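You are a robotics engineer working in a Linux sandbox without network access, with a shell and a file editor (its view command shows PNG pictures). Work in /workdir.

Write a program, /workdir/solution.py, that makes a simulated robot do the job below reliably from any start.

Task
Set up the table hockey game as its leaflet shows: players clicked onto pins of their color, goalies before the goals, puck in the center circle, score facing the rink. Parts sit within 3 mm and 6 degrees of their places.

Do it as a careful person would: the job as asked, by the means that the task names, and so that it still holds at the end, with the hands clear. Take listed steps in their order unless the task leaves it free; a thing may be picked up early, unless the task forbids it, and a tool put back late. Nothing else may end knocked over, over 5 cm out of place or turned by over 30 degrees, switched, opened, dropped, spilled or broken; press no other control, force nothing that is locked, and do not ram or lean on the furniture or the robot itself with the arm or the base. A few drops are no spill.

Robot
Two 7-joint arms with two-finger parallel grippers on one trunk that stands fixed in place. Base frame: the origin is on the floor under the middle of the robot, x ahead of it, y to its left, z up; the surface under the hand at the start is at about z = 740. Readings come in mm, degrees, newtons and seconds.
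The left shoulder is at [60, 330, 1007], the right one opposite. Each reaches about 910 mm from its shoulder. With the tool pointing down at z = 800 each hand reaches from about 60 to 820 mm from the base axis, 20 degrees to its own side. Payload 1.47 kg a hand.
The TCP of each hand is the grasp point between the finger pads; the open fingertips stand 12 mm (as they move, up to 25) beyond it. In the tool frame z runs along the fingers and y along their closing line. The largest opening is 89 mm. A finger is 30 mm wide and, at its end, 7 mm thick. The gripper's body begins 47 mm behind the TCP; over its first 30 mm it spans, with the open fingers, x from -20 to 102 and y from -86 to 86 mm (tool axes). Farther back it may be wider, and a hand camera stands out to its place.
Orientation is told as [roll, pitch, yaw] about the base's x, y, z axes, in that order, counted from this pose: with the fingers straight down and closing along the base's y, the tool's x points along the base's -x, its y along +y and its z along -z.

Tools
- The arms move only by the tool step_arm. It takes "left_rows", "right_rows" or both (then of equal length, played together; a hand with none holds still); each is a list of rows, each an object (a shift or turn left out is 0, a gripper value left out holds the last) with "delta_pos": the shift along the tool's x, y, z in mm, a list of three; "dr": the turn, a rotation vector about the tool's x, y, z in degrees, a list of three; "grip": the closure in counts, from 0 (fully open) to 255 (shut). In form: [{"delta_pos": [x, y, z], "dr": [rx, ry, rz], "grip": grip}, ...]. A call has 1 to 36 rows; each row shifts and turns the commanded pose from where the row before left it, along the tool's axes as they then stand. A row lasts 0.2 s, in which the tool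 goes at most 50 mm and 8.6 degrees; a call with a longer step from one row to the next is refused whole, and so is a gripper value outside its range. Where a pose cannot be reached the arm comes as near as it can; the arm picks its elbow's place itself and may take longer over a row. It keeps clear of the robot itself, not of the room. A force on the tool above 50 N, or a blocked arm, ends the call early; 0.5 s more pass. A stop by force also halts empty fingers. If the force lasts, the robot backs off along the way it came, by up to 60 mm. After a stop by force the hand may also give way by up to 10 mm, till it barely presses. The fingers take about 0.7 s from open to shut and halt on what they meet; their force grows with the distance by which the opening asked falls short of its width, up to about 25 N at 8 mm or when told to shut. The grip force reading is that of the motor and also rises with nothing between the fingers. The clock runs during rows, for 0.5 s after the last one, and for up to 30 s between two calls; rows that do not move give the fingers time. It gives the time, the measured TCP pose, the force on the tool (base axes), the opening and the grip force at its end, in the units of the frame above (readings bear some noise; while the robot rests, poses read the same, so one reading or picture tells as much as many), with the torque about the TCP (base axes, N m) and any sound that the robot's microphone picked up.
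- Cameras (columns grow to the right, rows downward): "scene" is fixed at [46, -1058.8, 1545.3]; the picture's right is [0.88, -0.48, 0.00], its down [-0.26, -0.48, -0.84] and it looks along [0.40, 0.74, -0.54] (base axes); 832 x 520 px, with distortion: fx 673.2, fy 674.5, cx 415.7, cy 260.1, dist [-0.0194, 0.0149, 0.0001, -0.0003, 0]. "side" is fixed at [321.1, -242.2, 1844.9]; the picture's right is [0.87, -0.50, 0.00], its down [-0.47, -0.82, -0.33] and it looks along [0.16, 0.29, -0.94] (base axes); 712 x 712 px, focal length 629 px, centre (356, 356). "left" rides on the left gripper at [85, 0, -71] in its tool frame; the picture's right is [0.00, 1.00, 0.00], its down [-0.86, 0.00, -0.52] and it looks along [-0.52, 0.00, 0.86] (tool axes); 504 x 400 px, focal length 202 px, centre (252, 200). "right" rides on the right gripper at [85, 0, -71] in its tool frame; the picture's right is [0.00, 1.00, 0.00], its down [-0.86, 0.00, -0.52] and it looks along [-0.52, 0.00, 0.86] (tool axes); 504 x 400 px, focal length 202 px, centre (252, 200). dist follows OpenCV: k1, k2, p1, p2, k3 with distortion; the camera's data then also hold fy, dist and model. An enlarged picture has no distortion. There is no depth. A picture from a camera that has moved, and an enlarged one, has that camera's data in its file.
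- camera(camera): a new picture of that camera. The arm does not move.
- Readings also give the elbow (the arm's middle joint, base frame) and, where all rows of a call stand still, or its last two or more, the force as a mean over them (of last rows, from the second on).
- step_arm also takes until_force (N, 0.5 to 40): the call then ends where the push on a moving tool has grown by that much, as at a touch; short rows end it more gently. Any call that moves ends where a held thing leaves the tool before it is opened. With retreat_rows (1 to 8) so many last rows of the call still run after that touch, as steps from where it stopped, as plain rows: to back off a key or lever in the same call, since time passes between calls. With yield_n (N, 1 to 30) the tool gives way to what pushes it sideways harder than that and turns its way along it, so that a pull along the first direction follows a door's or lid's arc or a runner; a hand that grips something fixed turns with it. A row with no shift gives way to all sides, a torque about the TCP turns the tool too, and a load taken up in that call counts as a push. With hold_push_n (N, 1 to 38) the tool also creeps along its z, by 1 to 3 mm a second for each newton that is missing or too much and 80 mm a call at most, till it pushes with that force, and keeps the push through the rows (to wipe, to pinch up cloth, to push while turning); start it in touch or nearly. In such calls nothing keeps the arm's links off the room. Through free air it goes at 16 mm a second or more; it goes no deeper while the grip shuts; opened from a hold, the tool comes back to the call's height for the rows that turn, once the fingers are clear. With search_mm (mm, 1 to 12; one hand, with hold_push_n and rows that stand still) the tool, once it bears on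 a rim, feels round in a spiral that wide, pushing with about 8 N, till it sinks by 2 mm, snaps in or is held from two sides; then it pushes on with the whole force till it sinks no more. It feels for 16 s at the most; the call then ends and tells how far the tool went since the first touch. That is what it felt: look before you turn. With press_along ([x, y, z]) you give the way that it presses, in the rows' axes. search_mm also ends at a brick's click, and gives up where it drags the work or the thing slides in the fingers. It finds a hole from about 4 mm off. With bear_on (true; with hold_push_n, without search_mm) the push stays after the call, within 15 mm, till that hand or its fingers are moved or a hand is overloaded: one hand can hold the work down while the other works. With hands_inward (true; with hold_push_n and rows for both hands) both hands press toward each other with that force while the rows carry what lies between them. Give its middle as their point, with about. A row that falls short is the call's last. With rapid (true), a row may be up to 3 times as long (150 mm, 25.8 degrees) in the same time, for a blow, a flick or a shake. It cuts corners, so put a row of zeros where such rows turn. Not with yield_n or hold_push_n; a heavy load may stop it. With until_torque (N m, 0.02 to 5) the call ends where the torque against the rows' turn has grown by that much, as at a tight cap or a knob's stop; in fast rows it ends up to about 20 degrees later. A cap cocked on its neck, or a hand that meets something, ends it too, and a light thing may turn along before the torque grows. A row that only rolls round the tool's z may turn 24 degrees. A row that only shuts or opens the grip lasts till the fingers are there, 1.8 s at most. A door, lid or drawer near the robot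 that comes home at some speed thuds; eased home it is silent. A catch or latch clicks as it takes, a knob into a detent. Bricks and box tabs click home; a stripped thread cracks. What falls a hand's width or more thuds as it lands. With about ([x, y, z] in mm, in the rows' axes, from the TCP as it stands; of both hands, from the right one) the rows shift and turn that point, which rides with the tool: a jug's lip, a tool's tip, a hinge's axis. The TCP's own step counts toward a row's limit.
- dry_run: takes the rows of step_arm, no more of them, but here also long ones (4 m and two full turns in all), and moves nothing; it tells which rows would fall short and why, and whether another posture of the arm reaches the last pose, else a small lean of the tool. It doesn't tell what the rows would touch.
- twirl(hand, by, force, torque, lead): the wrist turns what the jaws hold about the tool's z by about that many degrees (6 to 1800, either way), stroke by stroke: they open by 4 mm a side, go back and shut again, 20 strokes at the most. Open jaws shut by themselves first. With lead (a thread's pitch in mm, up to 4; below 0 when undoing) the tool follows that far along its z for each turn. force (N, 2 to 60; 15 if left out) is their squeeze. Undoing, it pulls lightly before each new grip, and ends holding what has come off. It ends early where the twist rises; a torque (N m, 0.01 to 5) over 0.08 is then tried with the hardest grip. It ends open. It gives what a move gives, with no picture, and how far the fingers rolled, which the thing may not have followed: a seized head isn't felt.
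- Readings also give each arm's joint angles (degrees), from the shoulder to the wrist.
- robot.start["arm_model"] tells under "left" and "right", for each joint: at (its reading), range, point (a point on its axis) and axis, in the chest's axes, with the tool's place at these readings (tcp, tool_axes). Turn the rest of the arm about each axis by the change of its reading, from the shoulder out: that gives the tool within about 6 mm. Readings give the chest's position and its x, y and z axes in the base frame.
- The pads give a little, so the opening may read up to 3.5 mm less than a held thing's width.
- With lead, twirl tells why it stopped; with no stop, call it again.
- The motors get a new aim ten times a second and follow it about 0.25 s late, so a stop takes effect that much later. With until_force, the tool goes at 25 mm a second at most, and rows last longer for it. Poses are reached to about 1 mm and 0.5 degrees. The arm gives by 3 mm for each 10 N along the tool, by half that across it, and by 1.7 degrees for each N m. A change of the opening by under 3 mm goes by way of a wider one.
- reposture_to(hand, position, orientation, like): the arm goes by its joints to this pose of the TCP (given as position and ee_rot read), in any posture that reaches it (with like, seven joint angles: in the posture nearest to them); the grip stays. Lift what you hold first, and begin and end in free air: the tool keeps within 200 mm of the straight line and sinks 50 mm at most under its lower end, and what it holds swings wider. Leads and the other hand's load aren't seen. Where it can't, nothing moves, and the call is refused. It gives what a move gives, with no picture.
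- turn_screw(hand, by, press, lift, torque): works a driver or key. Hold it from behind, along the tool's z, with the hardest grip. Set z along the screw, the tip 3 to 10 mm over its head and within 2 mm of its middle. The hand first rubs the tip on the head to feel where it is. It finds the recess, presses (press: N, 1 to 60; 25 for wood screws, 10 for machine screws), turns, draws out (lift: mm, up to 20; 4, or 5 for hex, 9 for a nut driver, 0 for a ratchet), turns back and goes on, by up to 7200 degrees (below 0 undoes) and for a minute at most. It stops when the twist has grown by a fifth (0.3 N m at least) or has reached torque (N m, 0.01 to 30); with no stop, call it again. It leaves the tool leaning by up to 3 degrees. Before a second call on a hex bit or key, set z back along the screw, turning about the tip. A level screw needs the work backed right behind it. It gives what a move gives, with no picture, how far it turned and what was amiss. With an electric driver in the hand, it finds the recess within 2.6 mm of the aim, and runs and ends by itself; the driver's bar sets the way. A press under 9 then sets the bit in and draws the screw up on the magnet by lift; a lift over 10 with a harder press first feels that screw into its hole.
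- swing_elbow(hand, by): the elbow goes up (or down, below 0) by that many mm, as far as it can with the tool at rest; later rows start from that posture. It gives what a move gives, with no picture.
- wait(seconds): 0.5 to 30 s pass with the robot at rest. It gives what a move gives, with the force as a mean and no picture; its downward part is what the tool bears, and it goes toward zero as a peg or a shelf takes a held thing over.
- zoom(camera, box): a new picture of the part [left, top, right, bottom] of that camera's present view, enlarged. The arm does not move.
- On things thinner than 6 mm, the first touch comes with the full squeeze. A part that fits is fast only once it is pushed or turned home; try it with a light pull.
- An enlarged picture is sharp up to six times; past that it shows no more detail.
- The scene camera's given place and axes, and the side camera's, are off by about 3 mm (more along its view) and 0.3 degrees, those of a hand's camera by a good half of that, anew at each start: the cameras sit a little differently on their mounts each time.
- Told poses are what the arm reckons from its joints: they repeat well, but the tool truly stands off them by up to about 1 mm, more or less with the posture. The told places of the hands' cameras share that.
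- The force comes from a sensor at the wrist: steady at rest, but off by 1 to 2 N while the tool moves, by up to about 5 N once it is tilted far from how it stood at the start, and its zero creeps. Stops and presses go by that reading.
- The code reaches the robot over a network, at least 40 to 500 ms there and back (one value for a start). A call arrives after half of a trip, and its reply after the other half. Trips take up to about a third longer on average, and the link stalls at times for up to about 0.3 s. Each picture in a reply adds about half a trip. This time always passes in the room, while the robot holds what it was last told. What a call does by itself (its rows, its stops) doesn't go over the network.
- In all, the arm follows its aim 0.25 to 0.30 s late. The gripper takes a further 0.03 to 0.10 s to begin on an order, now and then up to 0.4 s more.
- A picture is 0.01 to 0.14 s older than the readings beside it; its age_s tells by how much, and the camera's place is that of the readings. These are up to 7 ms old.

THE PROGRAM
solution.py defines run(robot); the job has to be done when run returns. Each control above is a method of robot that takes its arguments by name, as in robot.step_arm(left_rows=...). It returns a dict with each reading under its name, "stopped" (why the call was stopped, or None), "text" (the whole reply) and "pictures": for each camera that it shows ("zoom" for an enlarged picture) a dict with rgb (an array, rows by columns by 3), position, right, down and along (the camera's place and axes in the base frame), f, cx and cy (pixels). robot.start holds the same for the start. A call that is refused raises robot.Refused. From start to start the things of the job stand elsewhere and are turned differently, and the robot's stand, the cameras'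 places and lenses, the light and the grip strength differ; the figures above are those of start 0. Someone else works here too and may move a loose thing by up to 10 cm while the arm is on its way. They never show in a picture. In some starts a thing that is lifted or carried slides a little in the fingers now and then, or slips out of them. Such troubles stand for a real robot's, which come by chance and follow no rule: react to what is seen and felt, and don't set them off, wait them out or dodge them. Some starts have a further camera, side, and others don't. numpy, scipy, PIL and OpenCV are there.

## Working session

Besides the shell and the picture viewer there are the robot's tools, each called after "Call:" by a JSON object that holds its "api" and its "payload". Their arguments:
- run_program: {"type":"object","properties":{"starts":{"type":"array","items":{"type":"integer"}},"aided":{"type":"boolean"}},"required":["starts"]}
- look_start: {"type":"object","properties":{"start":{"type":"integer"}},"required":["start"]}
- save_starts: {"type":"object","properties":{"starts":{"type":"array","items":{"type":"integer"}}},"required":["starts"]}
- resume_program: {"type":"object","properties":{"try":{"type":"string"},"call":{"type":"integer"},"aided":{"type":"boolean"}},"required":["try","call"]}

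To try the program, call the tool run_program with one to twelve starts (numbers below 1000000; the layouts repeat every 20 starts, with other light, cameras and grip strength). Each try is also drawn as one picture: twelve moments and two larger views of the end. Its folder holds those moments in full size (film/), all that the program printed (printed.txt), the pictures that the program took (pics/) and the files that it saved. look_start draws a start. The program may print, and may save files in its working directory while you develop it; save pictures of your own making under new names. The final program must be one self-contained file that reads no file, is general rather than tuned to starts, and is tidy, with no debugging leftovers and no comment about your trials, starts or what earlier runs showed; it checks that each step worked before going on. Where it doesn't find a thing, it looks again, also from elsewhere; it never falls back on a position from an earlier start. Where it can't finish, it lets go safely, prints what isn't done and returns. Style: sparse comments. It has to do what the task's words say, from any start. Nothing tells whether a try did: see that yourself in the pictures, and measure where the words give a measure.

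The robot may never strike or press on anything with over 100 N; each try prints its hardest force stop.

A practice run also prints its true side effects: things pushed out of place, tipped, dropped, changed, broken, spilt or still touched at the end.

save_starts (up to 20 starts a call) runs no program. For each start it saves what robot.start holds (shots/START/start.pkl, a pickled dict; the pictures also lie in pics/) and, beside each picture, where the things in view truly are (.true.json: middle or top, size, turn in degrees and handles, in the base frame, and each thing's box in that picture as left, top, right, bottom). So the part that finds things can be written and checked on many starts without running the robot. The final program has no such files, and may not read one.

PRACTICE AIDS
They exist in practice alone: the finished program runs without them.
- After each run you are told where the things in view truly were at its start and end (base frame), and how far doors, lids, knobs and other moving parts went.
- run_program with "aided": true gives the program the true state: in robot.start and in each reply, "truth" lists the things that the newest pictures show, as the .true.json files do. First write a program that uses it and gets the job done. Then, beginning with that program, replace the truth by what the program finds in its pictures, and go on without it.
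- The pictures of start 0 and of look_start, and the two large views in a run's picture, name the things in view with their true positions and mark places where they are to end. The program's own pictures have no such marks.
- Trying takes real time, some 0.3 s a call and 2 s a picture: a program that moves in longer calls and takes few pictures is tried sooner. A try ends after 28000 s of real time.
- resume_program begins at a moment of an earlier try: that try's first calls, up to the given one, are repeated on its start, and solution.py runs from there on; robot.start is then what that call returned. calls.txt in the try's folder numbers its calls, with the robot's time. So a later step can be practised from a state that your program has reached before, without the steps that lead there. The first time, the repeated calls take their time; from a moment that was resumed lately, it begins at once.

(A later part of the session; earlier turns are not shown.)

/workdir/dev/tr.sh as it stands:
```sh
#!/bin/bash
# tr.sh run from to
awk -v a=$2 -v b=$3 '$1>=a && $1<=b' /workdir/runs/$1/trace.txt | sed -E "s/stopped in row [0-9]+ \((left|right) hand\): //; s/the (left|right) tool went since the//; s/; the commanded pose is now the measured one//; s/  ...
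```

Call:
{"api": "run_program", "payload": {"starts": [54,56,37,38,27,39,41,49,53,55], "aided": true}}

```text
start 54: the program ran to its end; ended at 841 s after 404 calls; force stops 0; side effects: none; picture: runs/024_start54/film.png
truly, at the start (base frame, mm): toy goal middle [490.0, 194.0, 759.0], turned -125.0 degrees; end screen middle [644.0, 255.0, 778.0], turned -86.0 degrees; scoreboard post middle [683.0, -405.0, 795.0], turned -90.0 degrees; toy goal middle [458.0, -339.0, 759.0], turned 114.0 degrees; end screen middle [594.0, 252.0, 778.0], turned -86.0 degrees; scoreboard post middle [683.0, -349.0, 795.0], turned -90.0 degrees; toy scoreboard middle [632.0, -385.0, 763.0], turned -88.0 degrees; toy puck middle [301.0, 111.0, 745.0], turned -38.0 degrees; purple toy goalie middle [502.0, 280.0, 772.0], turned -5.0 degrees; purple toy skater middle [326.0, -19.0, 772.0], turned 167.0 degrees; purple toy skater middle [739.0, 296.0, 772.0], turned -31.0 degrees; purple toy skater middle [365.0, 178.0, 772.0], turned 59.0 degrees; purple toy skater middle [412.0, 258.0, 772.0], turned 126.0 degrees; purple toy skater middle [341.0, 328.0, 772.0], turned -106.0 degrees; orange toy goalie middle [351.0, -197.0, 772.0], turned 63.0 degrees; orange toy skater middle [456.0, -508.0, 772.0], turned 101.0 degrees
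truly, at the end (base frame, mm): toy goal middle [519.0, 97.0, 775.0], turned -90.0 degrees; end screen middle [519.0, 131.0, 799.0], turned 0.0 degrees; scoreboard post middle [636.0, -31.0, 810.0], turned 90.0 degrees; toy goal middle [519.0, -238.0, 775.0], turned 90.0 degrees; end screen middle [519.0, -272.0, 799.0], turned 0.0 degrees; scoreboard post middle [635.0, -111.0, 810.0], turned 93.0 degrees; toy scoreboard middle [636.0, -71.0, 867.0], turned -90.0 degrees; toy puck middle [520.0, -71.0, 761.0], turned -127.0 degrees; purple toy goalie middle [516.0, 53.0, 788.0], turned -89.0 degrees; purple toy skater middle [574.0, 19.0, 788.0], turned -89.0 degrees; purple toy skater middle [458.0, 19.0, 788.0], turned -89.0 degrees; purple toy skater middle [589.0, -107.0, 788.0], turned -90.0 degrees; purple toy skater middle [516.0, -30.0, 788.0], turned -89.0 degrees; purple toy skater middle [441.0, -106.0, 788.0], turned -93.0 degrees; orange toy goalie middle [515.0, -199.0, 788.0], turned -88.0 degrees; orange toy skater middle [457.0, -165.0, 788.0], turned -87.0 degrees
The game is set up.

start 56: the program ran to its end; ended at 1464 s after 683 calls; force stops 0; side effects: none; picture: runs/024_start56/film.png
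truly, at the start (base frame, mm): toy goal middle [434.0, 270.0, 759.0], turned 166.0 degrees; end screen middle [565.0, 197.0, 778.0], turned -100.0 degrees; scoreboard post middle [673.0, -413.0, 795.0], turned -63.0 degrees; toy goal middle [477.0, -403.0, 759.0], turned -41.0 degrees; end screen middle [516.0, 205.0, 778.0], turned -100.0 degrees; scoreboard post middle [648.0, -363.0, 795.0], turned -63.0 degrees; toy scoreboard middle [558.0, -443.0, 763.0], turned -103.0 degrees; toy puck middle [253.0, 122.0, 745.0], turned 105.0 degrees; purple toy goalie middle [294.0, 56.0, 772.0], turned -25.0 degrees; purple toy skater middle [296.0, -32.0, 772.0], turned -130.0 degrees; purple toy skater middle [286.0, 233.0, 772.0], turned -28.0 degrees; purple toy skater middle [421.0, 174.0, 772.0], turned 164.0 degrees; purple toy skater middle [344.0, 132.0, 772.0], turned -125.0 degrees; purple toy skater middle [573.0, 314.0, 772.0], turned -31.0 degrees; orange toy goalie middle [619.0, -548.0, 772.0], turned -75.0 degrees; orange toy skater middle [267.0, -159.0, 772.0], turned 174.0 degrees
truly, at the end (base frame, mm): toy goal middle [469.0, 47.0, 775.0], turned -90.0 degrees; end screen middle [469.0, 81.0, 799.0], turned -180.0 degrees; scoreboard post middle [586.0, -46.0, 785.0], turned -4.0 degrees; toy goal middle [468.0, -288.0, 775.0], turned 90.0 degrees; end screen middle [468.0, -322.0, 799.0], turned 0.0 degrees; scoreboard post middle [639.0, -347.0, 769.0], turned -153.0 degrees; toy scoreboard middle [558.0, -443.0, 763.0], turned -103.0 degrees; toy puck middle [469.0, -121.0, 761.0], turned 14.0 degrees; purple toy goalie middle [465.0, 3.0, 788.0], turned -90.0 degrees; purple toy skater middle [465.0, -80.0, 788.0], turned -88.0 degrees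; purple toy skater middle [391.0, -157.0, 788.0], turned -89.0 degrees; purple toy skater middle [539.0, -157.0, 788.0], turned -89.0 degrees; purple toy skater middle [523.0, -31.0, 788.0], turned -89.0 degrees; purple toy skater middle [407.0, -31.0, 788.0], turned -89.0 degrees; orange toy goalie middle [465.0, -249.0, 788.0], turned -88.0 degrees; orange toy skater middle [465.0, -166.0, 788.0], turned -88.0 degrees
Looking again: the post had to be left.
Looking again: the post could not be gripped.
Looking again: the post could not be gripped.
Looking again: the post could not be gripped.
Looking again: the post could not be gripped.
Looking again: the post could not be gripped.
Looking again: the post could not be gripped.
Not done: post, post, scoreboard

start 37: the program ran to its end; ended at 1376 s after 582 calls; force stops 0; side effects: none; picture: runs/024_start37/film.png
truly, at the start (base frame, mm): toy goal middle [328.0, 375.0, 759.0], turned -75.0 degrees; end screen middle [631.0, 300.0, 778.0], turned -90.0 degrees; scoreboard post middle [593.0, -369.0, 795.0], turned -91.0 degrees; toy goal middle [720.0, -300.0, 759.0], turned 14.0 degrees; end screen middle [581.0, 300.0, 778.0], turned -90.0 degrees; scoreboard post middle [595.0, -313.0, 795.0], turned -91.0 degrees; toy scoreboard middle [500.0, -409.0, 763.0], turned 80.0 degrees; toy puck middle [719.0, 297.0, 745.0], turned 48.0 degrees; purple toy goalie middle [286.0, 161.0, 772.0], turned -158.0 degrees; purple toy skater middle [328.0, 247.0, 772.0], turned -127.0 degrees; purple toy skater middle [517.0, 309.0, 772.0], turned 42.0 degrees; purple toy skater middle [428.0, 372.0, 772.0], turned 128.0 degrees; purple toy skater middle [435.0, 295.0, 772.0], turned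 164.0 degrees; purple toy skater middle [390.0, 242.0, 772.0], turned -33.0 degrees; orange toy goalie middle [743.0, -372.0, 772.0], turned -98.0 degrees; orange toy skater middle [308.0, -218.0, 772.0], turned -53.0 degrees
truly, at the end (base frame, mm): toy goal middle [470.0, -188.0, 775.0], turned 90.0 degrees; end screen middle [469.0, 181.0, 799.0], turned 0.0 degrees; scoreboard post middle [586.0, 36.0, 785.0], turned -179.0 degrees; toy goal middle [469.0, 147.0, 775.0], turned -90.0 degrees; end screen middle [470.0, -222.0, 799.0], turned -180.0 degrees; scoreboard post middle [596.0, -279.0, 764.0], turned -122.0 degrees; toy scoreboard middle [500.0, -409.0, 763.0], turned 80.0 degrees; toy puck middle [470.0, -21.0, 761.0], turned 77.0 degrees; purple toy goalie middle [466.0, 104.0, 788.0], turned -89.0 degrees; purple toy skater middle [524.0, 70.0, 788.0], turned -88.0 degrees; purple toy skater middle [466.0, 21.0, 788.0], turned -89.0 degrees; purple toy skater middle [408.0, 69.0, 788.0], turned -88.0 degrees; purple toy skater middle [540.0, -56.0, 788.0], turned -89.0 degrees; purple toy skater middle [392.0, -56.0, 788.0], turned -92.0 degrees; orange toy goalie middle [466.0, -148.0, 788.0], turned -89.0 degrees; orange toy skater middle [392.0, 11.0, 788.0], turned -89.0 degrees
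Looking again: the post had to be left.
Not done: post, scoreboard

start 38: the program ran to its end; ended at 1488 s after 755 calls; force stops 0; side effects: none; picture: runs/024_start38/film.png
truly, at the start (base frame, mm): toy goal middle [286.0, 0.0, 759.0], turned 48.0 degrees; end screen middle [667.0, 259.0, 778.0], turned -101.0 degrees; scoreboard post middle [573.0, -423.0, 795.0], turned -86.0 degrees; toy goal middle [637.0, -181.0, 759.0], turned -173.0 degrees; end screen middle [618.0, 268.0, 778.0], turned -101.0 degrees; scoreboard post middle [569.0, -367.0, 795.0], turned -86.0 degrees; toy scoreboard middle [315.0, -462.0, 763.0], turned -174.0 degrees; toy puck middle [439.0, 177.0, 745.0], turned -113.0 degrees; purple toy goalie middle [338.0, 301.0, 772.0], turned 24.0 degrees; purple toy skater middle [337.0, 236.0, 772.0], turned -171.0 degrees; purple toy skater middle [534.0, 389.0, 772.0], turned -105.0 degrees; purple toy skater middle [275.0, 319.0, 772.0], turned -137.0 degrees; purple toy skater middle [283.0, 382.0, 772.0], turned 130.0 degrees; purple toy skater middle [436.0, 333.0, 772.0], turned 108.0 degrees; orange toy goalie middle [668.0, -451.0, 772.0], turned -174.0 degrees; orange toy skater middle [648.0, -351.0, 772.0], turned 100.0 degrees
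truly, at the end (base frame, mm): toy goal middle [469.0, 97.0, 775.0], turned -90.0 degrees; end screen middle [469.0, 132.0, 799.0], turned 180.0 degrees; scoreboard post middle [570.0, -410.0, 769.0], turned 8.0 degrees; toy goal middle [469.0, -237.0, 775.0], turned 90.0 degrees; end screen middle [469.0, -271.0, 799.0], turned 0.0 degrees; scoreboard post middle [585.0, -110.0, 810.0], turned -31.0 degrees; toy scoreboard middle [315.0, -462.0, 763.0], turned -174.0 degrees; toy puck middle [468.0, -71.0, 761.0], turned -144.0 degrees; purple toy goalie middle [466.0, 54.0, 788.0], turned -90.0 degrees; purple toy skater middle [408.0, 20.0, 788.0], turned -90.0 degrees; purple toy skater middle [524.0, 20.0, 788.0], turned -90.0 degrees; purple toy skater middle [391.0, -106.0, 788.0], turned -91.0 degrees; purple toy skater middle [466.0, -29.0, 788.0], turned -89.0 degrees; purple toy skater middle [539.0, -106.0, 788.0], turned -89.0 degrees; orange toy goalie middle [466.0, -198.0, 788.0], turned -88.0 degrees; orange toy skater middle [407.0, -164.0, 788.0], turned -89.0 degrees
Looking again: the purple skater could not be gripped.
Looking again: the post had to be left.
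Looking again: the post could not be gripped.
Looking again: the post is not where it was.
Looking again: the post is not where it was.
Looking again: the post could not be gripped.
Looking again: the post could not be gripped.
Looking again: the post is not where it was.
Looking again: the post is not where it was.
Not done: post, scoreboard

start 27: the program ran to its end; ended at 1012 s after 494 calls; force stops 0; side effects: none; picture: runs/024_start27/film.png
truly, at the start (base frame, mm): toy goal middle [763.0, 241.0, 759.0], turned -16.0 degrees; end screen middle [677.0, 206.0, 778.0], turned -75.0 degrees; scoreboard post middle [771.0, -479.0, 795.0], turned -121.0 degrees; toy goal middle [494.0, -394.0, 759.0], turned 127.0 degrees; end screen middle [629.0, 193.0, 778.0], turned -75.0 degrees; scoreboard post middle [799.0, -431.0, 795.0], turned -121.0 degrees; toy scoreboard middle [591.0, -420.0, 763.0], turned -77.0 degrees; toy puck middle [425.0, 268.0, 745.0], turned -24.0 degrees; purple toy goalie middle [478.0, 261.0, 772.0], turned -43.0 degrees; purple toy skater middle [530.0, 196.0, 772.0], turned 162.0 degrees; purple toy skater middle [536.0, 136.0, 772.0], turned 156.0 degrees; purple toy skater middle [473.0, 141.0, 772.0], turned 111.0 degrees; purple toy skater middle [406.0, 53.0, 772.0], turned 150.0 degrees; purple toy skater middle [454.0, 206.0, 772.0], turned 106.0 degrees; orange toy goalie middle [653.0, -504.0, 772.0], turned 107.0 degrees; orange toy skater middle [733.0, -197.0, 772.0], turned -73.0 degrees
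truly, at the end (base frame, mm): toy goal middle [569.0, 47.0, 775.0], turned -90.0 degrees; end screen middle [570.0, -321.0, 799.0], turned 0.0 degrees; scoreboard post middle [686.0, -80.0, 810.0], turned -151.0 degrees; toy goal middle [570.0, -287.0, 775.0], turned 90.0 degrees; end screen middle [569.0, 81.0, 799.0], turned 180.0 degrees; scoreboard post middle [686.0, -160.0, 810.0], turned 179.0 degrees; toy scoreboard middle [686.0, -120.0, 867.0], turned -90.0 degrees; toy puck middle [569.0, -121.0, 761.0], turned -66.0 degrees; purple toy goalie middle [566.0, 4.0, 788.0], turned -90.0 degrees; purple toy skater middle [508.0, -30.0, 788.0], turned -89.0 degrees; purple toy skater middle [566.0, -79.0, 788.0], turned -89.0 degrees; purple toy skater middle [624.0, -30.0, 788.0], turned -89.0 degrees; purple toy skater middle [492.0, -156.0, 788.0], turned -89.0 degrees; purple toy skater middle [640.0, -156.0, 788.0], turned -91.0 degrees; orange toy goalie middle [566.0, -248.0, 788.0], turned -87.0 degrees; orange toy skater middle [624.0, -214.0, 788.0], turned -90.0 degrees
The game is set up.

start 39: the program ran to its end; ended at 938 s after 400 calls; force stops 0; side effects: none; picture: runs/024_start39/film.png
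truly, at the start (base frame, mm): toy goal middle [730.0, 155.0, 759.0], turned -16.0 degrees; end screen middle [603.0, 157.0, 778.0], turned -69.0 degrees; scoreboard post middle [654.0, -521.0, 795.0], turned -103.0 degrees; toy goal middle [483.0, -578.0, 759.0], turned -48.0 degrees; end screen middle [556.0, 140.0, 778.0], turned -69.0 degrees; scoreboard post middle [667.0, -467.0, 795.0], turned -103.0 degrees; toy scoreboard middle [576.0, -521.0, 763.0], turned -78.0 degrees; toy puck middle [486.0, 81.0, 745.0], turned 107.0 degrees; purple toy goalie middle [301.0, -116.0, 772.0], turned 175.0 degrees; purple toy skater middle [282.0, 164.0, 772.0], turned 156.0 degrees; purple toy skater middle [360.0, 232.0, 772.0], turned -148.0 degrees; purple toy skater middle [302.0, 35.0, 772.0], turned 93.0 degrees; purple toy skater middle [390.0, 142.0, 772.0], turned 6.0 degrees; purple toy skater middle [419.0, 84.0, 772.0], turned -135.0 degrees; orange toy goalie middle [516.0, -439.0, 772.0], turned -93.0 degrees; orange toy skater middle [422.0, -491.0, 772.0], turned -103.0 degrees
truly, at the end (base frame, mm): toy goal middle [463.0, -2.0, 775.0], turned -89.0 degrees; end screen middle [462.0, 32.0, 799.0], turned -179.0 degrees; scoreboard post middle [582.0, -128.0, 810.0], turned 91.0 degrees; toy goal middle [468.0, -337.0, 775.0], turned 91.0 degrees; end screen middle [469.0, -371.0, 799.0], turned 1.0 degrees; scoreboard post middle [583.0, -208.0, 810.0], turned 91.0 degrees; toy scoreboard middle [582.0, -168.0, 867.0], turned -89.0 degrees; toy puck middle [466.0, -171.0, 761.0], turned 77.0 degrees; purple toy goalie middle [460.0, -46.0, 788.0], turned -88.0 degrees; purple toy skater middle [389.0, -207.0, 788.0], turned -88.0 degrees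; purple toy skater middle [462.0, -129.0, 788.0], turned -88.0 degrees; purple toy skater middle [403.0, -81.0, 788.0], turned -89.0 degrees; purple toy skater middle [537.0, -205.0, 788.0], turned -87.0 degrees; purple toy skater middle [519.0, -79.0, 788.0], turned -88.0 degrees; orange toy goalie middle [464.0, -298.0, 788.0], turned -87.0 degrees; orange toy skater middle [522.0, -263.0, 788.0], turned -87.0 degrees
The game is set up.

start 41: the program ran to its end; ended at 1033 s after 429 calls; force stops 0; side effects: none; picture: runs/024_start41/film.png
truly, at the start (base frame, mm): toy goal middle [454.0, 161.0, 759.0], turned -97.0 degrees; end screen middle [608.0, 241.0, 778.0], turned -85.0 degrees; scoreboard post middle [646.0, -469.0, 795.0], turned -123.0 degrees; toy goal middle [320.0, -517.0, 759.0], turned -119.0 degrees; end screen middle [558.0, 236.0, 778.0], turned -85.0 degrees; scoreboard post middle [677.0, -422.0, 795.0], turned -123.0 degrees; toy scoreboard middle [558.0, -437.0, 763.0], turned -76.0 degrees; toy puck middle [491.0, 256.0, 745.0], turned 79.0 degrees; purple toy goalie middle [298.0, 31.0, 772.0], turned 154.0 degrees; purple toy skater middle [440.0, 273.0, 772.0], turned -108.0 degrees; purple toy skater middle [691.0, 185.0, 772.0], turned -177.0 degrees; purple toy skater middle [389.0, 216.0, 772.0], turned -89.0 degrees; purple toy skater middle [340.0, 264.0, 772.0], turned 26.0 degrees; purple toy skater middle [324.0, 133.0, 772.0], turned -151.0 degrees; orange toy goalie middle [363.0, -406.0, 772.0], turned -94.0 degrees; orange toy skater middle [455.0, -388.0, 772.0], turned 70.0 degrees
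truly, at the end (base frame, mm): toy goal middle [469.0, 47.0, 775.0], turned -90.0 degrees; end screen middle [469.0, 81.0, 799.0], turned 180.0 degrees; scoreboard post middle [585.0, -80.0, 810.0], turned 90.0 degrees; toy goal middle [469.0, -288.0, 775.0], turned 90.0 degrees; end screen middle [468.0, -322.0, 799.0], turned 0.0 degrees; scoreboard post middle [585.0, -160.0, 810.0], turned 90.0 degrees; toy scoreboard middle [585.0, -120.0, 867.0], turned -90.0 degrees; toy puck middle [469.0, -122.0, 761.0], turned 110.0 degrees; purple toy goalie middle [465.0, 3.0, 788.0], turned -89.0 degrees; purple toy skater middle [465.0, -80.0, 788.0], turned -89.0 degrees; purple toy skater middle [523.0, -31.0, 788.0], turned -89.0 degrees; purple toy skater middle [539.0, -157.0, 788.0], turned -88.0 degrees; purple toy skater middle [391.0, -156.0, 788.0], turned -90.0 degrees; purple toy skater middle [407.0, -31.0, 788.0], turned -89.0 degrees; orange toy goalie middle [465.0, -249.0, 788.0], turned -89.0 degrees; orange toy skater middle [539.0, -89.0, 788.0], turned -89.0 degrees
The game is set up.

start 49: the program ran to its end; ended at 1054 s after 534 calls; force stops 0; side effects: none; picture: runs/024_start49/film.png
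truly, at the start (base frame, mm): toy goal middle [402.0, 361.0, 759.0], turned 84.0 degrees; end screen middle [555.0, 365.0, 778.0], turned -90.0 degrees; scoreboard post middle [555.0, -333.0, 795.0], turned -90.0 degrees; toy goal middle [660.0, -209.0, 759.0], turned 98.0 degrees; end screen middle [505.0, 365.0, 778.0], turned -90.0 degrees; scoreboard post middle [555.0, -277.0, 795.0], turned -90.0 degrees; toy scoreboard middle [495.0, -330.0, 763.0], turned 82.0 degrees; toy puck middle [351.0, 281.0, 745.0], turned 162.0 degrees; purple toy goalie middle [237.0, 82.0, 772.0], turned -22.0 degrees; purple toy skater middle [288.0, 405.0, 772.0], turned -140.0 degrees; purple toy skater middle [696.0, 319.0, 772.0], turned 169.0 degrees; purple toy skater middle [310.0, 340.0, 772.0], turned 121.0 degrees; purple toy skater middle [360.0, 415.0, 772.0], turned 108.0 degrees; purple toy skater middle [229.0, 441.0, 772.0], turned -119.0 degrees; orange toy goalie middle [335.0, -333.0, 772.0], turned 111.0 degrees; orange toy skater middle [426.0, -391.0, 772.0], turned 140.0 degrees
truly, at the end (base frame, mm): toy goal middle [419.0, 197.0, 775.0], turned -90.0 degrees; end screen middle [419.0, 232.0, 799.0], turned 0.0 degrees; scoreboard post middle [535.0, 70.0, 810.0], turned 90.0 degrees; toy goal middle [419.0, -137.0, 775.0], turned 90.0 degrees; end screen middle [419.0, -172.0, 799.0], turned -180.0 degrees; scoreboard post middle [535.0, -10.0, 810.0], turned 90.0 degrees; toy scoreboard middle [536.0, 30.0, 867.0], turned -90.0 degrees; toy puck middle [419.0, 29.0, 761.0], turned 132.0 degrees; purple toy goalie middle [415.0, 154.0, 788.0], turned -90.0 degrees; purple toy skater middle [357.0, 120.0, 788.0], turned -90.0 degrees; purple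 toy skater middle [489.0, -6.0, 788.0], turned -90.0 degrees; purple toy skater middle [341.0, -7.0, 788.0], turned -89.0 degrees; purple toy skater middle [473.0, 120.0, 788.0], turned -89.0 degrees; purple toy skater middle [415.0, 71.0, 788.0], turned -89.0 degrees; orange toy goalie middle [416.0, -98.0, 788.0], turned -89.0 degrees; orange toy skater middle [473.0, -64.0, 788.0], turned -89.0 degrees
The game is set up.

start 53: the program ran to its end; ended at 970 s after 415 calls; force stops 0; side effects: none; picture: runs/024_start53/film.png
truly, at the start (base frame, mm): toy goal middle [467.0, 85.0, 759.0], turned 79.0 degrees; end screen middle [603.0, 155.0, 778.0], turned -88.0 degrees; scoreboard post middle [620.0, -547.0, 795.0], turned -79.0 degrees; toy goal middle [476.0, -574.0, 759.0], turned 108.0 degrees; end screen middle [553.0, 154.0, 778.0], turned -88.0 degrees; scoreboard post middle [610.0, -492.0, 795.0], turned -79.0 degrees; toy scoreboard middle [736.0, -460.0, 763.0], turned 102.0 degrees; toy puck middle [326.0, 256.0, 745.0], turned 157.0 degrees; purple toy goalie middle [298.0, -116.0, 772.0], turned -6.0 degrees; purple toy skater middle [356.0, 95.0, 772.0], turned -108.0 degrees; purple toy skater middle [292.0, -32.0, 772.0], turned 43.0 degrees; purple toy skater middle [353.0, 185.0, 772.0], turned -43.0 degrees; purple toy skater middle [700.0, 151.0, 772.0], turned 21.0 degrees; purple toy skater middle [434.0, 148.0, 772.0], turned -36.0 degrees; orange toy goalie middle [521.0, -486.0, 772.0], turned -77.0 degrees; orange toy skater middle [259.0, -532.0, 772.0], turned -61.0 degrees
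truly, at the end (base frame, mm): toy goal middle [469.0, -3.0, 775.0], turned -90.0 degrees; end screen middle [469.0, 31.0, 799.0], turned 180.0 degrees; scoreboard post middle [586.0, -131.0, 810.0], turned 90.0 degrees; toy goal middle [469.0, -337.0, 775.0], turned 90.0 degrees; end screen middle [469.0, -372.0, 799.0], turned 0.0 degrees; scoreboard post middle [585.0, -211.0, 810.0], turned 90.0 degrees; toy scoreboard middle [586.0, -171.0, 867.0], turned -90.0 degrees; toy puck middle [469.0, -171.0, 761.0], turned 67.0 degrees; purple toy goalie middle [466.0, -47.0, 788.0], turned -89.0 degrees; purple toy skater middle [524.0, -81.0, 788.0], turned -89.0 degrees; purple toy skater middle [539.0, -207.0, 788.0], turned -88.0 degrees; purple toy skater middle [465.0, -129.0, 788.0], turned -92.0 degrees; purple toy skater middle [391.0, -206.0, 788.0], turned -91.0 degrees; purple toy skater middle [408.0, -81.0, 788.0], turned -88.0 degrees; orange toy goalie middle [465.0, -299.0, 788.0], turned -89.0 degrees; orange toy skater middle [523.0, -265.0, 788.0], turned -90.0 degrees
The game is set up.

start 55: the program ran to its end; ended at 434 s after 213 calls; force stops 0; side effects: none; picture: runs/024_start55/film.png
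truly, at the start (base frame, mm): toy goal middle [722.0, 221.0, 759.0], turned 73.0 degrees; end screen middle [621.0, 213.0, 778.0], turned -93.0 degrees; scoreboard post middle [610.0, -489.0, 795.0], turned -94.0 degrees; toy goal middle [533.0, -545.0, 759.0], turned -169.0 degrees; end screen middle [571.0, 215.0, 778.0], turned -93.0 degrees; scoreboard post middle [615.0, -433.0, 795.0], turned -94.0 degrees; toy scoreboard middle [722.0, -478.0, 763.0], turned -131.0 degrees; toy puck middle [773.0, 124.0, 745.0], turned -94.0 degrees; purple toy goalie middle [297.0, 301.0, 772.0], turned 11.0 degrees; purple toy skater middle [449.0, 243.0, 772.0], turned -31.0 degrees; purple toy skater middle [283.0, -42.0, 772.0], turned -142.0 degrees; purple toy skater middle [682.0, 93.0, 772.0], turned 161.0 degrees; purple toy skater middle [322.0, 197.0, 772.0], turned 157.0 degrees; purple toy skater middle [466.0, 154.0, 772.0], turned -127.0 degrees; orange toy goalie middle [317.0, -505.0, 772.0], turned 81.0 degrees; orange toy skater middle [336.0, -407.0, 772.0], turned 146.0 degrees
truly, at the end (base frame, mm): toy goal middle [470.0, 47.0, 775.0], turned -90.0 degrees; end screen middle [621.0, 213.0, 778.0], turned -93.0 degrees; scoreboard post middle [610.0, -489.0, 795.0], turned -94.0 degrees; toy goal middle [533.0, -545.0, 759.0], turned -169.0 degrees; end screen middle [571.0, 215.0, 778.0], turned -93.0 degrees; scoreboard post middle [615.0, -433.0, 795.0], turned -94.0 degrees; toy scoreboard middle [722.0, -478.0, 763.0], turned -131.0 degrees; toy puck middle [773.0, 124.0, 745.0], turned -94.0 degrees; purple toy goalie middle [297.0, 301.0, 772.0], turned 11.0 degrees; purple toy skater middle [449.0, 243.0, 772.0], turned -31.0 degrees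; purple toy skater middle [283.0, -42.0, 772.0], turned -142.0 degrees; purple toy skater middle [682.0, 93.0, 772.0], turned 161.0 degrees; purple toy skater middle [322.0, 197.0, 772.0], turned 157.0 degrees; purple toy skater middle [466.0, 154.0, 772.0], turned -127.0 degrees; orange toy goalie middle [317.0, -505.0, 772.0], turned 81.0 degrees; orange toy skater middle [336.0, -407.0, 772.0], turned 146.0 degrees
Not done: goal, purple goalie, purple skater, purple skater, purple skater, purple skater, purple skater, orange goalie, orange skater, orange skater, orange skater, orange skater, orange skater, puck, end screen, end screen, post, post, scoreboard
```

```bash
cd /workdir; for s in 56 37 38; do echo == $s; n=$(grep -m1 "MOVE post" runs/024_start$s/trace.txt | awk '{print $1}'); dev/tr.sh 024_start$s $n $((n+42)) 170 | grep -v "measure_rink\|rec refresh" | head -32; done
```

```text
== 56
 345 796.6 fit verify end screen v 96 [-0.6 0.1 -0. -0.1 -0. -0.1] 0.63
 345 796.6 MOVE post right cost 0.0 from [ 672.6 -413.1 744.7] yaw 116.8 lean 0.0 to [585.6 -82.4 760.1] yaw -90.2 lean 0.0 depth 20 grip [ 0. 0. 91.9] spin 0 tilt 0 w 9.
 347 803.2 reposture_to {hand: right} [209.8, -590.0, 1079.7] [-0.1, -0.1, -0.1] 16.6 
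 349 808.3 rec confirm post v 97 [ 0.6 -0.3 0. ] 0.80
 352 814.3 width 9.6 J [-29 40 28 87 -21 58 68] drift 21
 355 823.4 fit measure_load post v 98 [-0.9 -0.7 0. 0.1 1.7 -0. ] 0.65
 357 828.6 {until_force: 12} [586.3, -79.8, 871.0] [0.1, -0.1, 0.8] 9.6 FORCE got
 358 830.4 {until_force: 12} [585.9, -80.1, 870.9] [-0.1, 0.4, -0.1] 9.6 FORCE got
 359 847.8 {hold_push_n: 15, search_mm: 4} [584.3, -78.1, 869.7] [0.4, 0.2, 7.3] 9.6 first touch: [-1.8, 1.1, -1.2]
 359 847.8 seat False [-1.7 2.4 17.8] 9.6
 360 848.8 width 9.6 J [-17 41 56 95 -39 66 -40] drift 37
 364 852.9 fit measure_load post v 99 [ 1.8 -0.7 -0. -1.1 0.9 0. ] 0.71
 366 858.3 {until_force: 12} [586.9, -81.8, 869.3] [-0.2, 0.1, -0.8] 9.6 FORCE got
 367 860.6 {until_force: 18} [587.0, -77.8, 866.1] [-0.4, -0.1, -0.8] 9.6 FORCE got
 367 860.6 seat True [ 0.9 5.3 14.1] 9.6
 370 863.7 fit verify post v 100 [ 0. 2.3 0. -0. 0.6 -0. ] 0.44
 370 863.7 MOVE post right cost 0.0 from [ 647.3 -362.8 744.8] yaw 116.8 lean 0.0 to [ 585.4 -161.4 760.1] yaw -90.1 lean 0.0 depth 20 grip [ 0. 0. 91.9] spin 0 tilt 0 w 
 373 876.0 rec confirm post v 101 [ 0.8 -0.5 0. ] 0.80
 376 882.1 width 9.6 J [-45 45 54 95 -41 62 85] drift 41
 379 890.3 fit measure_load post v 102 [-2.1 -0.4 -0.1 0.1 2.3 -0. ] 0.70
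 381 895.5 {until_force: 12} [586.5, -157.7, 871.2] [0.3, -0.1, 0.2] 9.6 FORCE got
 382 897.2 {until_force: 12} [586.3, -158.7, 871.1] [0.0, -0.2, 0.2] 9.6 FORCE got
 383 914.7 {hold_push_n: 15, search_mm: 4} [583.7, -159.5, 868.8] [-0.2, 0.3, 6.8] 9.6 first touch: [-2.8, -1.1, -2.1]
 385 918.9 seat False [ -3. 0.2 -20.8] 9.6
 386 919.9 width 9.6 J [-38 55 73 103 -59 71 -36] drift 55
== 37
 360 895.7 fit verify end screen v 102 [-1.4 -0. -0.1 0. 0. -0.1] 0.95
 360 895.7 MOVE post right cost 0.2 from [ 591.6 -368.7 744.9] yaw 88.4 lean 0.0 to [584.3 20.7 760.1] yaw -89.5 lean 0.0 depth 20 grip [ 0. 0. 91.9] spin 0 tilt 0 w 9.9 
 364 912.4 rec confirm post v 103 [ 0.5 -1. 0. ] 0.82
 367 919.7 width 9.6 J [-36 25 34 112 -18 48 100] drift 18
 370 930.3 fit measure_load post v 104 [ 0. -1. 0. 0.2 1.5 -0. ] 0.65
 372 936.0 {until_force: 12} [584.9, 21.7, 873.3] [-0.2, 0.0, 0.8] 9.6 FORCE got
 373 938.2 {until_force: 12} [585.4, 21.0, 873.4] [-0.2, 0.1, 1.3] 9.6 FORCE got
 374 955.8 {hold_push_n: 15, search_mm: 4} [583.8, 20.9, 870.5] [0.6, 0.5, 8.0] 9.6 first touch: [-1.7, -0.3, -2.7]
 374 955.8 seat False [-1.5 0.6 18.5] 9.6
 375 957.1 width 9.6 J [ -2 51 56 79 -44 72 -34] drift 42
 379 961.9 fit measure_load post v 105 [-1.1 -0.5 0. -0.5 1.8 0. ] 0.53
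 381 967.8 {until_force: 12} [584.5, 24.2, 868.8] [0.0, 0.2, -0.1] 9.6 FORCE got
 382 970.4 {until_force: 18} [584.6, 29.3, 863.4] [0.2, 0.0, -0.5] 9.6 FORCE got
 382 970.4 seat True [-0.5 8.5 11.5] 9.6
 385 974.0 fit verify post v 106 [ 0.1 -1.1 -0. -0.1 0.4 -0. ] 0.62
 385 974.0 MOVE post right cost 0.0 from [ 592.8 -312.5 745. ] yaw 88.4 lean 0.0 to [585.2 -60.4 760.1] yaw -89.6 lean 0.0 depth 20 grip [ 0. 0. 91.9] spin 0 tilt 0 w 9.9
 388 986.6 rec confirm post v 107 [ 1. -1.7 -0. ] 0.70
 391 993.6 width 9.6 J [-126 -37 120 110 39 56 67] drift 39
 394 1003.2 fit measure_load post v 108 [ 0.7 -0.7 0. 0.1 0.7 -0. ] 0.61
 396 1009.0 {until_force: 12} [586.3, -61.6, 873.2] [0.0, -0.2, 0.2] 9.6 FORCE got
 397 1011.1 {until_force: 12} [586.1, -60.8, 872.9] [-0.6, 0.1, 0.5] 9.6 FORCE got
 398 1028.7 {hold_push_n: 15, search_mm: 4} [586.8, -60.7, 871.0] [-1.3, 1.2, 7.1] 9.6 first touch: [0.4, 0.6, -1.8]
 398 1028.7 seat False [ 1.1 0.5 19. ] 9.6
 399 1029.9 width 9.6 J [-124 -34 144 94 21 60 -76] drift 22
== 38
 445 937.5 fit verify end screen v 106 [-0.4 0.3 -0. -0. -0. 0.5] 0.89
 445 937.5 MOVE post right cost 0.2 from [ 572.2 -422.9 745.1] yaw 94.1 lean 0.0 to [585. -30.7 760.2] yaw -90.1 lean 0.0 depth 20 grip [ 0. 0. 91.9] spin 0 tilt 0 w 9.9 
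 447 947.1 reposture_to {hand: left} [210.4, 589.9, 1079.1] [0.5, -0.3, 0.0] 16.8 
 449 951.2 rec confirm post v 107 [ 0.4 -0.5 0. ] 0.77
 452 957.0 width 9.6 J [-43 23 35 115 -18 47 88] drift 17
 455 966.7 fit measure_load post v 108 [-0.8 -1.2 0.1 -0.4 6.1 0. ] 0.59
 457 972.3 {until_force: 12} [586.0, -30.3, 871.9] [0.0, -0.1, 1.0] 9.6 FORCE got
 458 974.0 {until_force: 12} [585.8, -30.8, 871.8] [0.6, -0.4, 0.8] 9.6 FORCE got
 459 991.3 {hold_push_n: 15, search_mm: 4} [585.7, -29.1, 864.8] [-2.3, 0.6, 7.9] 9.6 first touch: [-0.1, 1.0, -6.7]
 461 995.1 seat False [ 1. -0.1 -17. ] 9.6
 462 996.0 width 9.6 J [ -5 50 52 85 -45 71 -36] drift 38
 466 1001.0 fit measure_load post v 109 [ 1.8 -0.3 0. -0.2 6.8 0. ] 0.53
 469 1008.7 seat False [ 0.1 0. -15.7] 9.6
 470 1009.6 width 9.6 J [ -4 48 51 85 -44 72 -35] drift 37
 473 1012.8 fit measure_load post v 110 [ 0.6 0.5 0. 0.1 2.4 -0. ] 0.44
 476 1020.3 seat False [ 0.1 0.1 -14. ] 9.6
 477 1021.2 width 9.6 J [ -8 48 53 89 -43 67 -35] drift 40
 480 1024.2 fit measure_load post v 111 [ 1.3 -0.4 -0. -0.1 8. 0. ] 0.40
 483 1031.9 seat False [ -0.1 0.1 -16.1] 9.6
 484 1032.8 width 9.6 J [ -3 49 51 84 -44 73 -34] drift 37
 487 1042.2 fit measure_load post v 112 [ 0.4 -0.5 0. -0.2 1.8 0. ] 0.40
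```

```bash
cd /workdir; dev/tr.sh 024_start55 60 220 230 | grep -v "rec refresh" | head -30
```

```text
 82 152.3 FOUND 27 lacking [] 42s
 82 152.3 MOVE goal left cost 0.0 from [725.2 232.3 740.2] yaw 72.7 lean 0.0 to [469.9 34.5 756.2] yaw -90.1 lean 0.0 depth 8 grip [ 0. 0. 33.6] spin 0 tilt 0 w 65.4 (81, 75) 1s
 85 193.6 rec confirm goal v 46 [-0.1 0.6 -0. ] 0.65
 88 200.9 width 64.8 J [-15 61 40 68 -39 64 -81] drift 38
 91 211.2 fit measure_load goal v 47 [ 1.8 -0.6 0.1 0.2 -0.1 0.3] 0.67
 91 211.2 fit measure_rink rink v 47 [-0.6 0.8 0.3 -0. -0. 0. ] 0.41
 93 217.0 {until_force: 12} [470.0, 33.2, 790.3] [0.2, 0.0, 0.5] 64.8 FORCE got
 93 217.0 seat True [ 0.1 -0.3 0.1] 64.8
 96 220.3 fit verify goal v 48 [ 0.4 -0.7 0. -0. -0. -0.1] 0.63
 96 220.3 fit measure_rink rink v 48 [ 0. 0.3 0.3 -0. 0. -0. ] 0.65
 96 220.3 NO MOVE
 126 275.3 reposture_to {hand: left} [210.4, 590.2, 1079.7] [0.2, 0.2, -0.3] 88.4 
 154 316.8 FOUND 27 lacking [] 0s
 154 316.8 NO MOVE
 184 379.1 reposture_to {hand: right} [209.7, -590.3, 1079.9] [-0.4, 0.2, -0.5] 88.8 
 212 421.0 FOUND 27 lacking [] 0s
 212 421.0 NO MOVE
 213 434.1 END cpu 70s
```

```bash
cd /workdir; ls; ls src dev runs | head -150; wc -l src/*
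```

```text
dev
my
pics
runs
shots
solution.py
src
start0
dev:
RK.pkl
a.txt
b.txt
b1.py
bias.py
build.py
c1.py
col.py
d1.py
d2.py
d3.py
d4.py
d5.py
d6.py
ed.py
exp1.py
exp2.py
exp3.py
exp4.py
f1.py
fig1.py
figP.pkl
g1.py
goal1.py
hand1.py
hook.py
lay0.pkl
lay10.pkl
lay14.pkl
lay16.pkl
lay3.pkl
lay4.pkl
lay8.pkl
lib.py
m1.py
m2.py
m3.py
m4.py
m5.py
p1.py
p2.py
p3.py
q1.py
q2.py
q3.py
rest1.py
rink1.py
rink2.py
s0.py
s1.py
s2.py
s3.py
scenes
sum.py
t1.py
tr.sh
tt.py
v1.py

runs:
002_start1
003_start0
004_start0
005_start0
006_start0
007_start0
008_start0
008_start13
008_start2
008_start3
008_start4
008_start5
009_start0
010_start1
011_start1
012_start1
013_start1
014_start1
015_start20
015_start24
015_start28
015_start30
016_start23
016_start34
016_start36
016_start44
017_start1
017_start2
018_start1
018_start2
019_start2
019_start6
019_start7
019_start9
020_start0
020_start10
020_start2
020_start3
020_start4
020_start6
021_start25
021_start27
021_start31
021_start32
021_start33
021_start35
021_start37
021_start38
021_start39
021_start48
021_start54
021_start56
022_start25
022_start27
022_start31
022_start32
022_start37
022_start38
022_start39
022_start48
022_start54
022_start56
023_start25
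023_start27
023_start31
023_start37
023_start38
023_start48
023_start54
023_start56
024_start27
024_start37
024_start38
024_start39
024_start41
024_start49
024_start53
024_start54
024_start55
024_start56

src:
10_geom.py
20_solids.py
25_models.py
30_view.py
40_arm.py
50_scene.py
60_plan.py
   81 src/10_geom.py
  122 src/20_solids.py
   85 src/25_models.py
  253 src/30_view.py
  162 src/40_arm.py
  157 src/50_scene.py
  240 src/60_plan.py
  364 src/70_job.py
 1464 total
```

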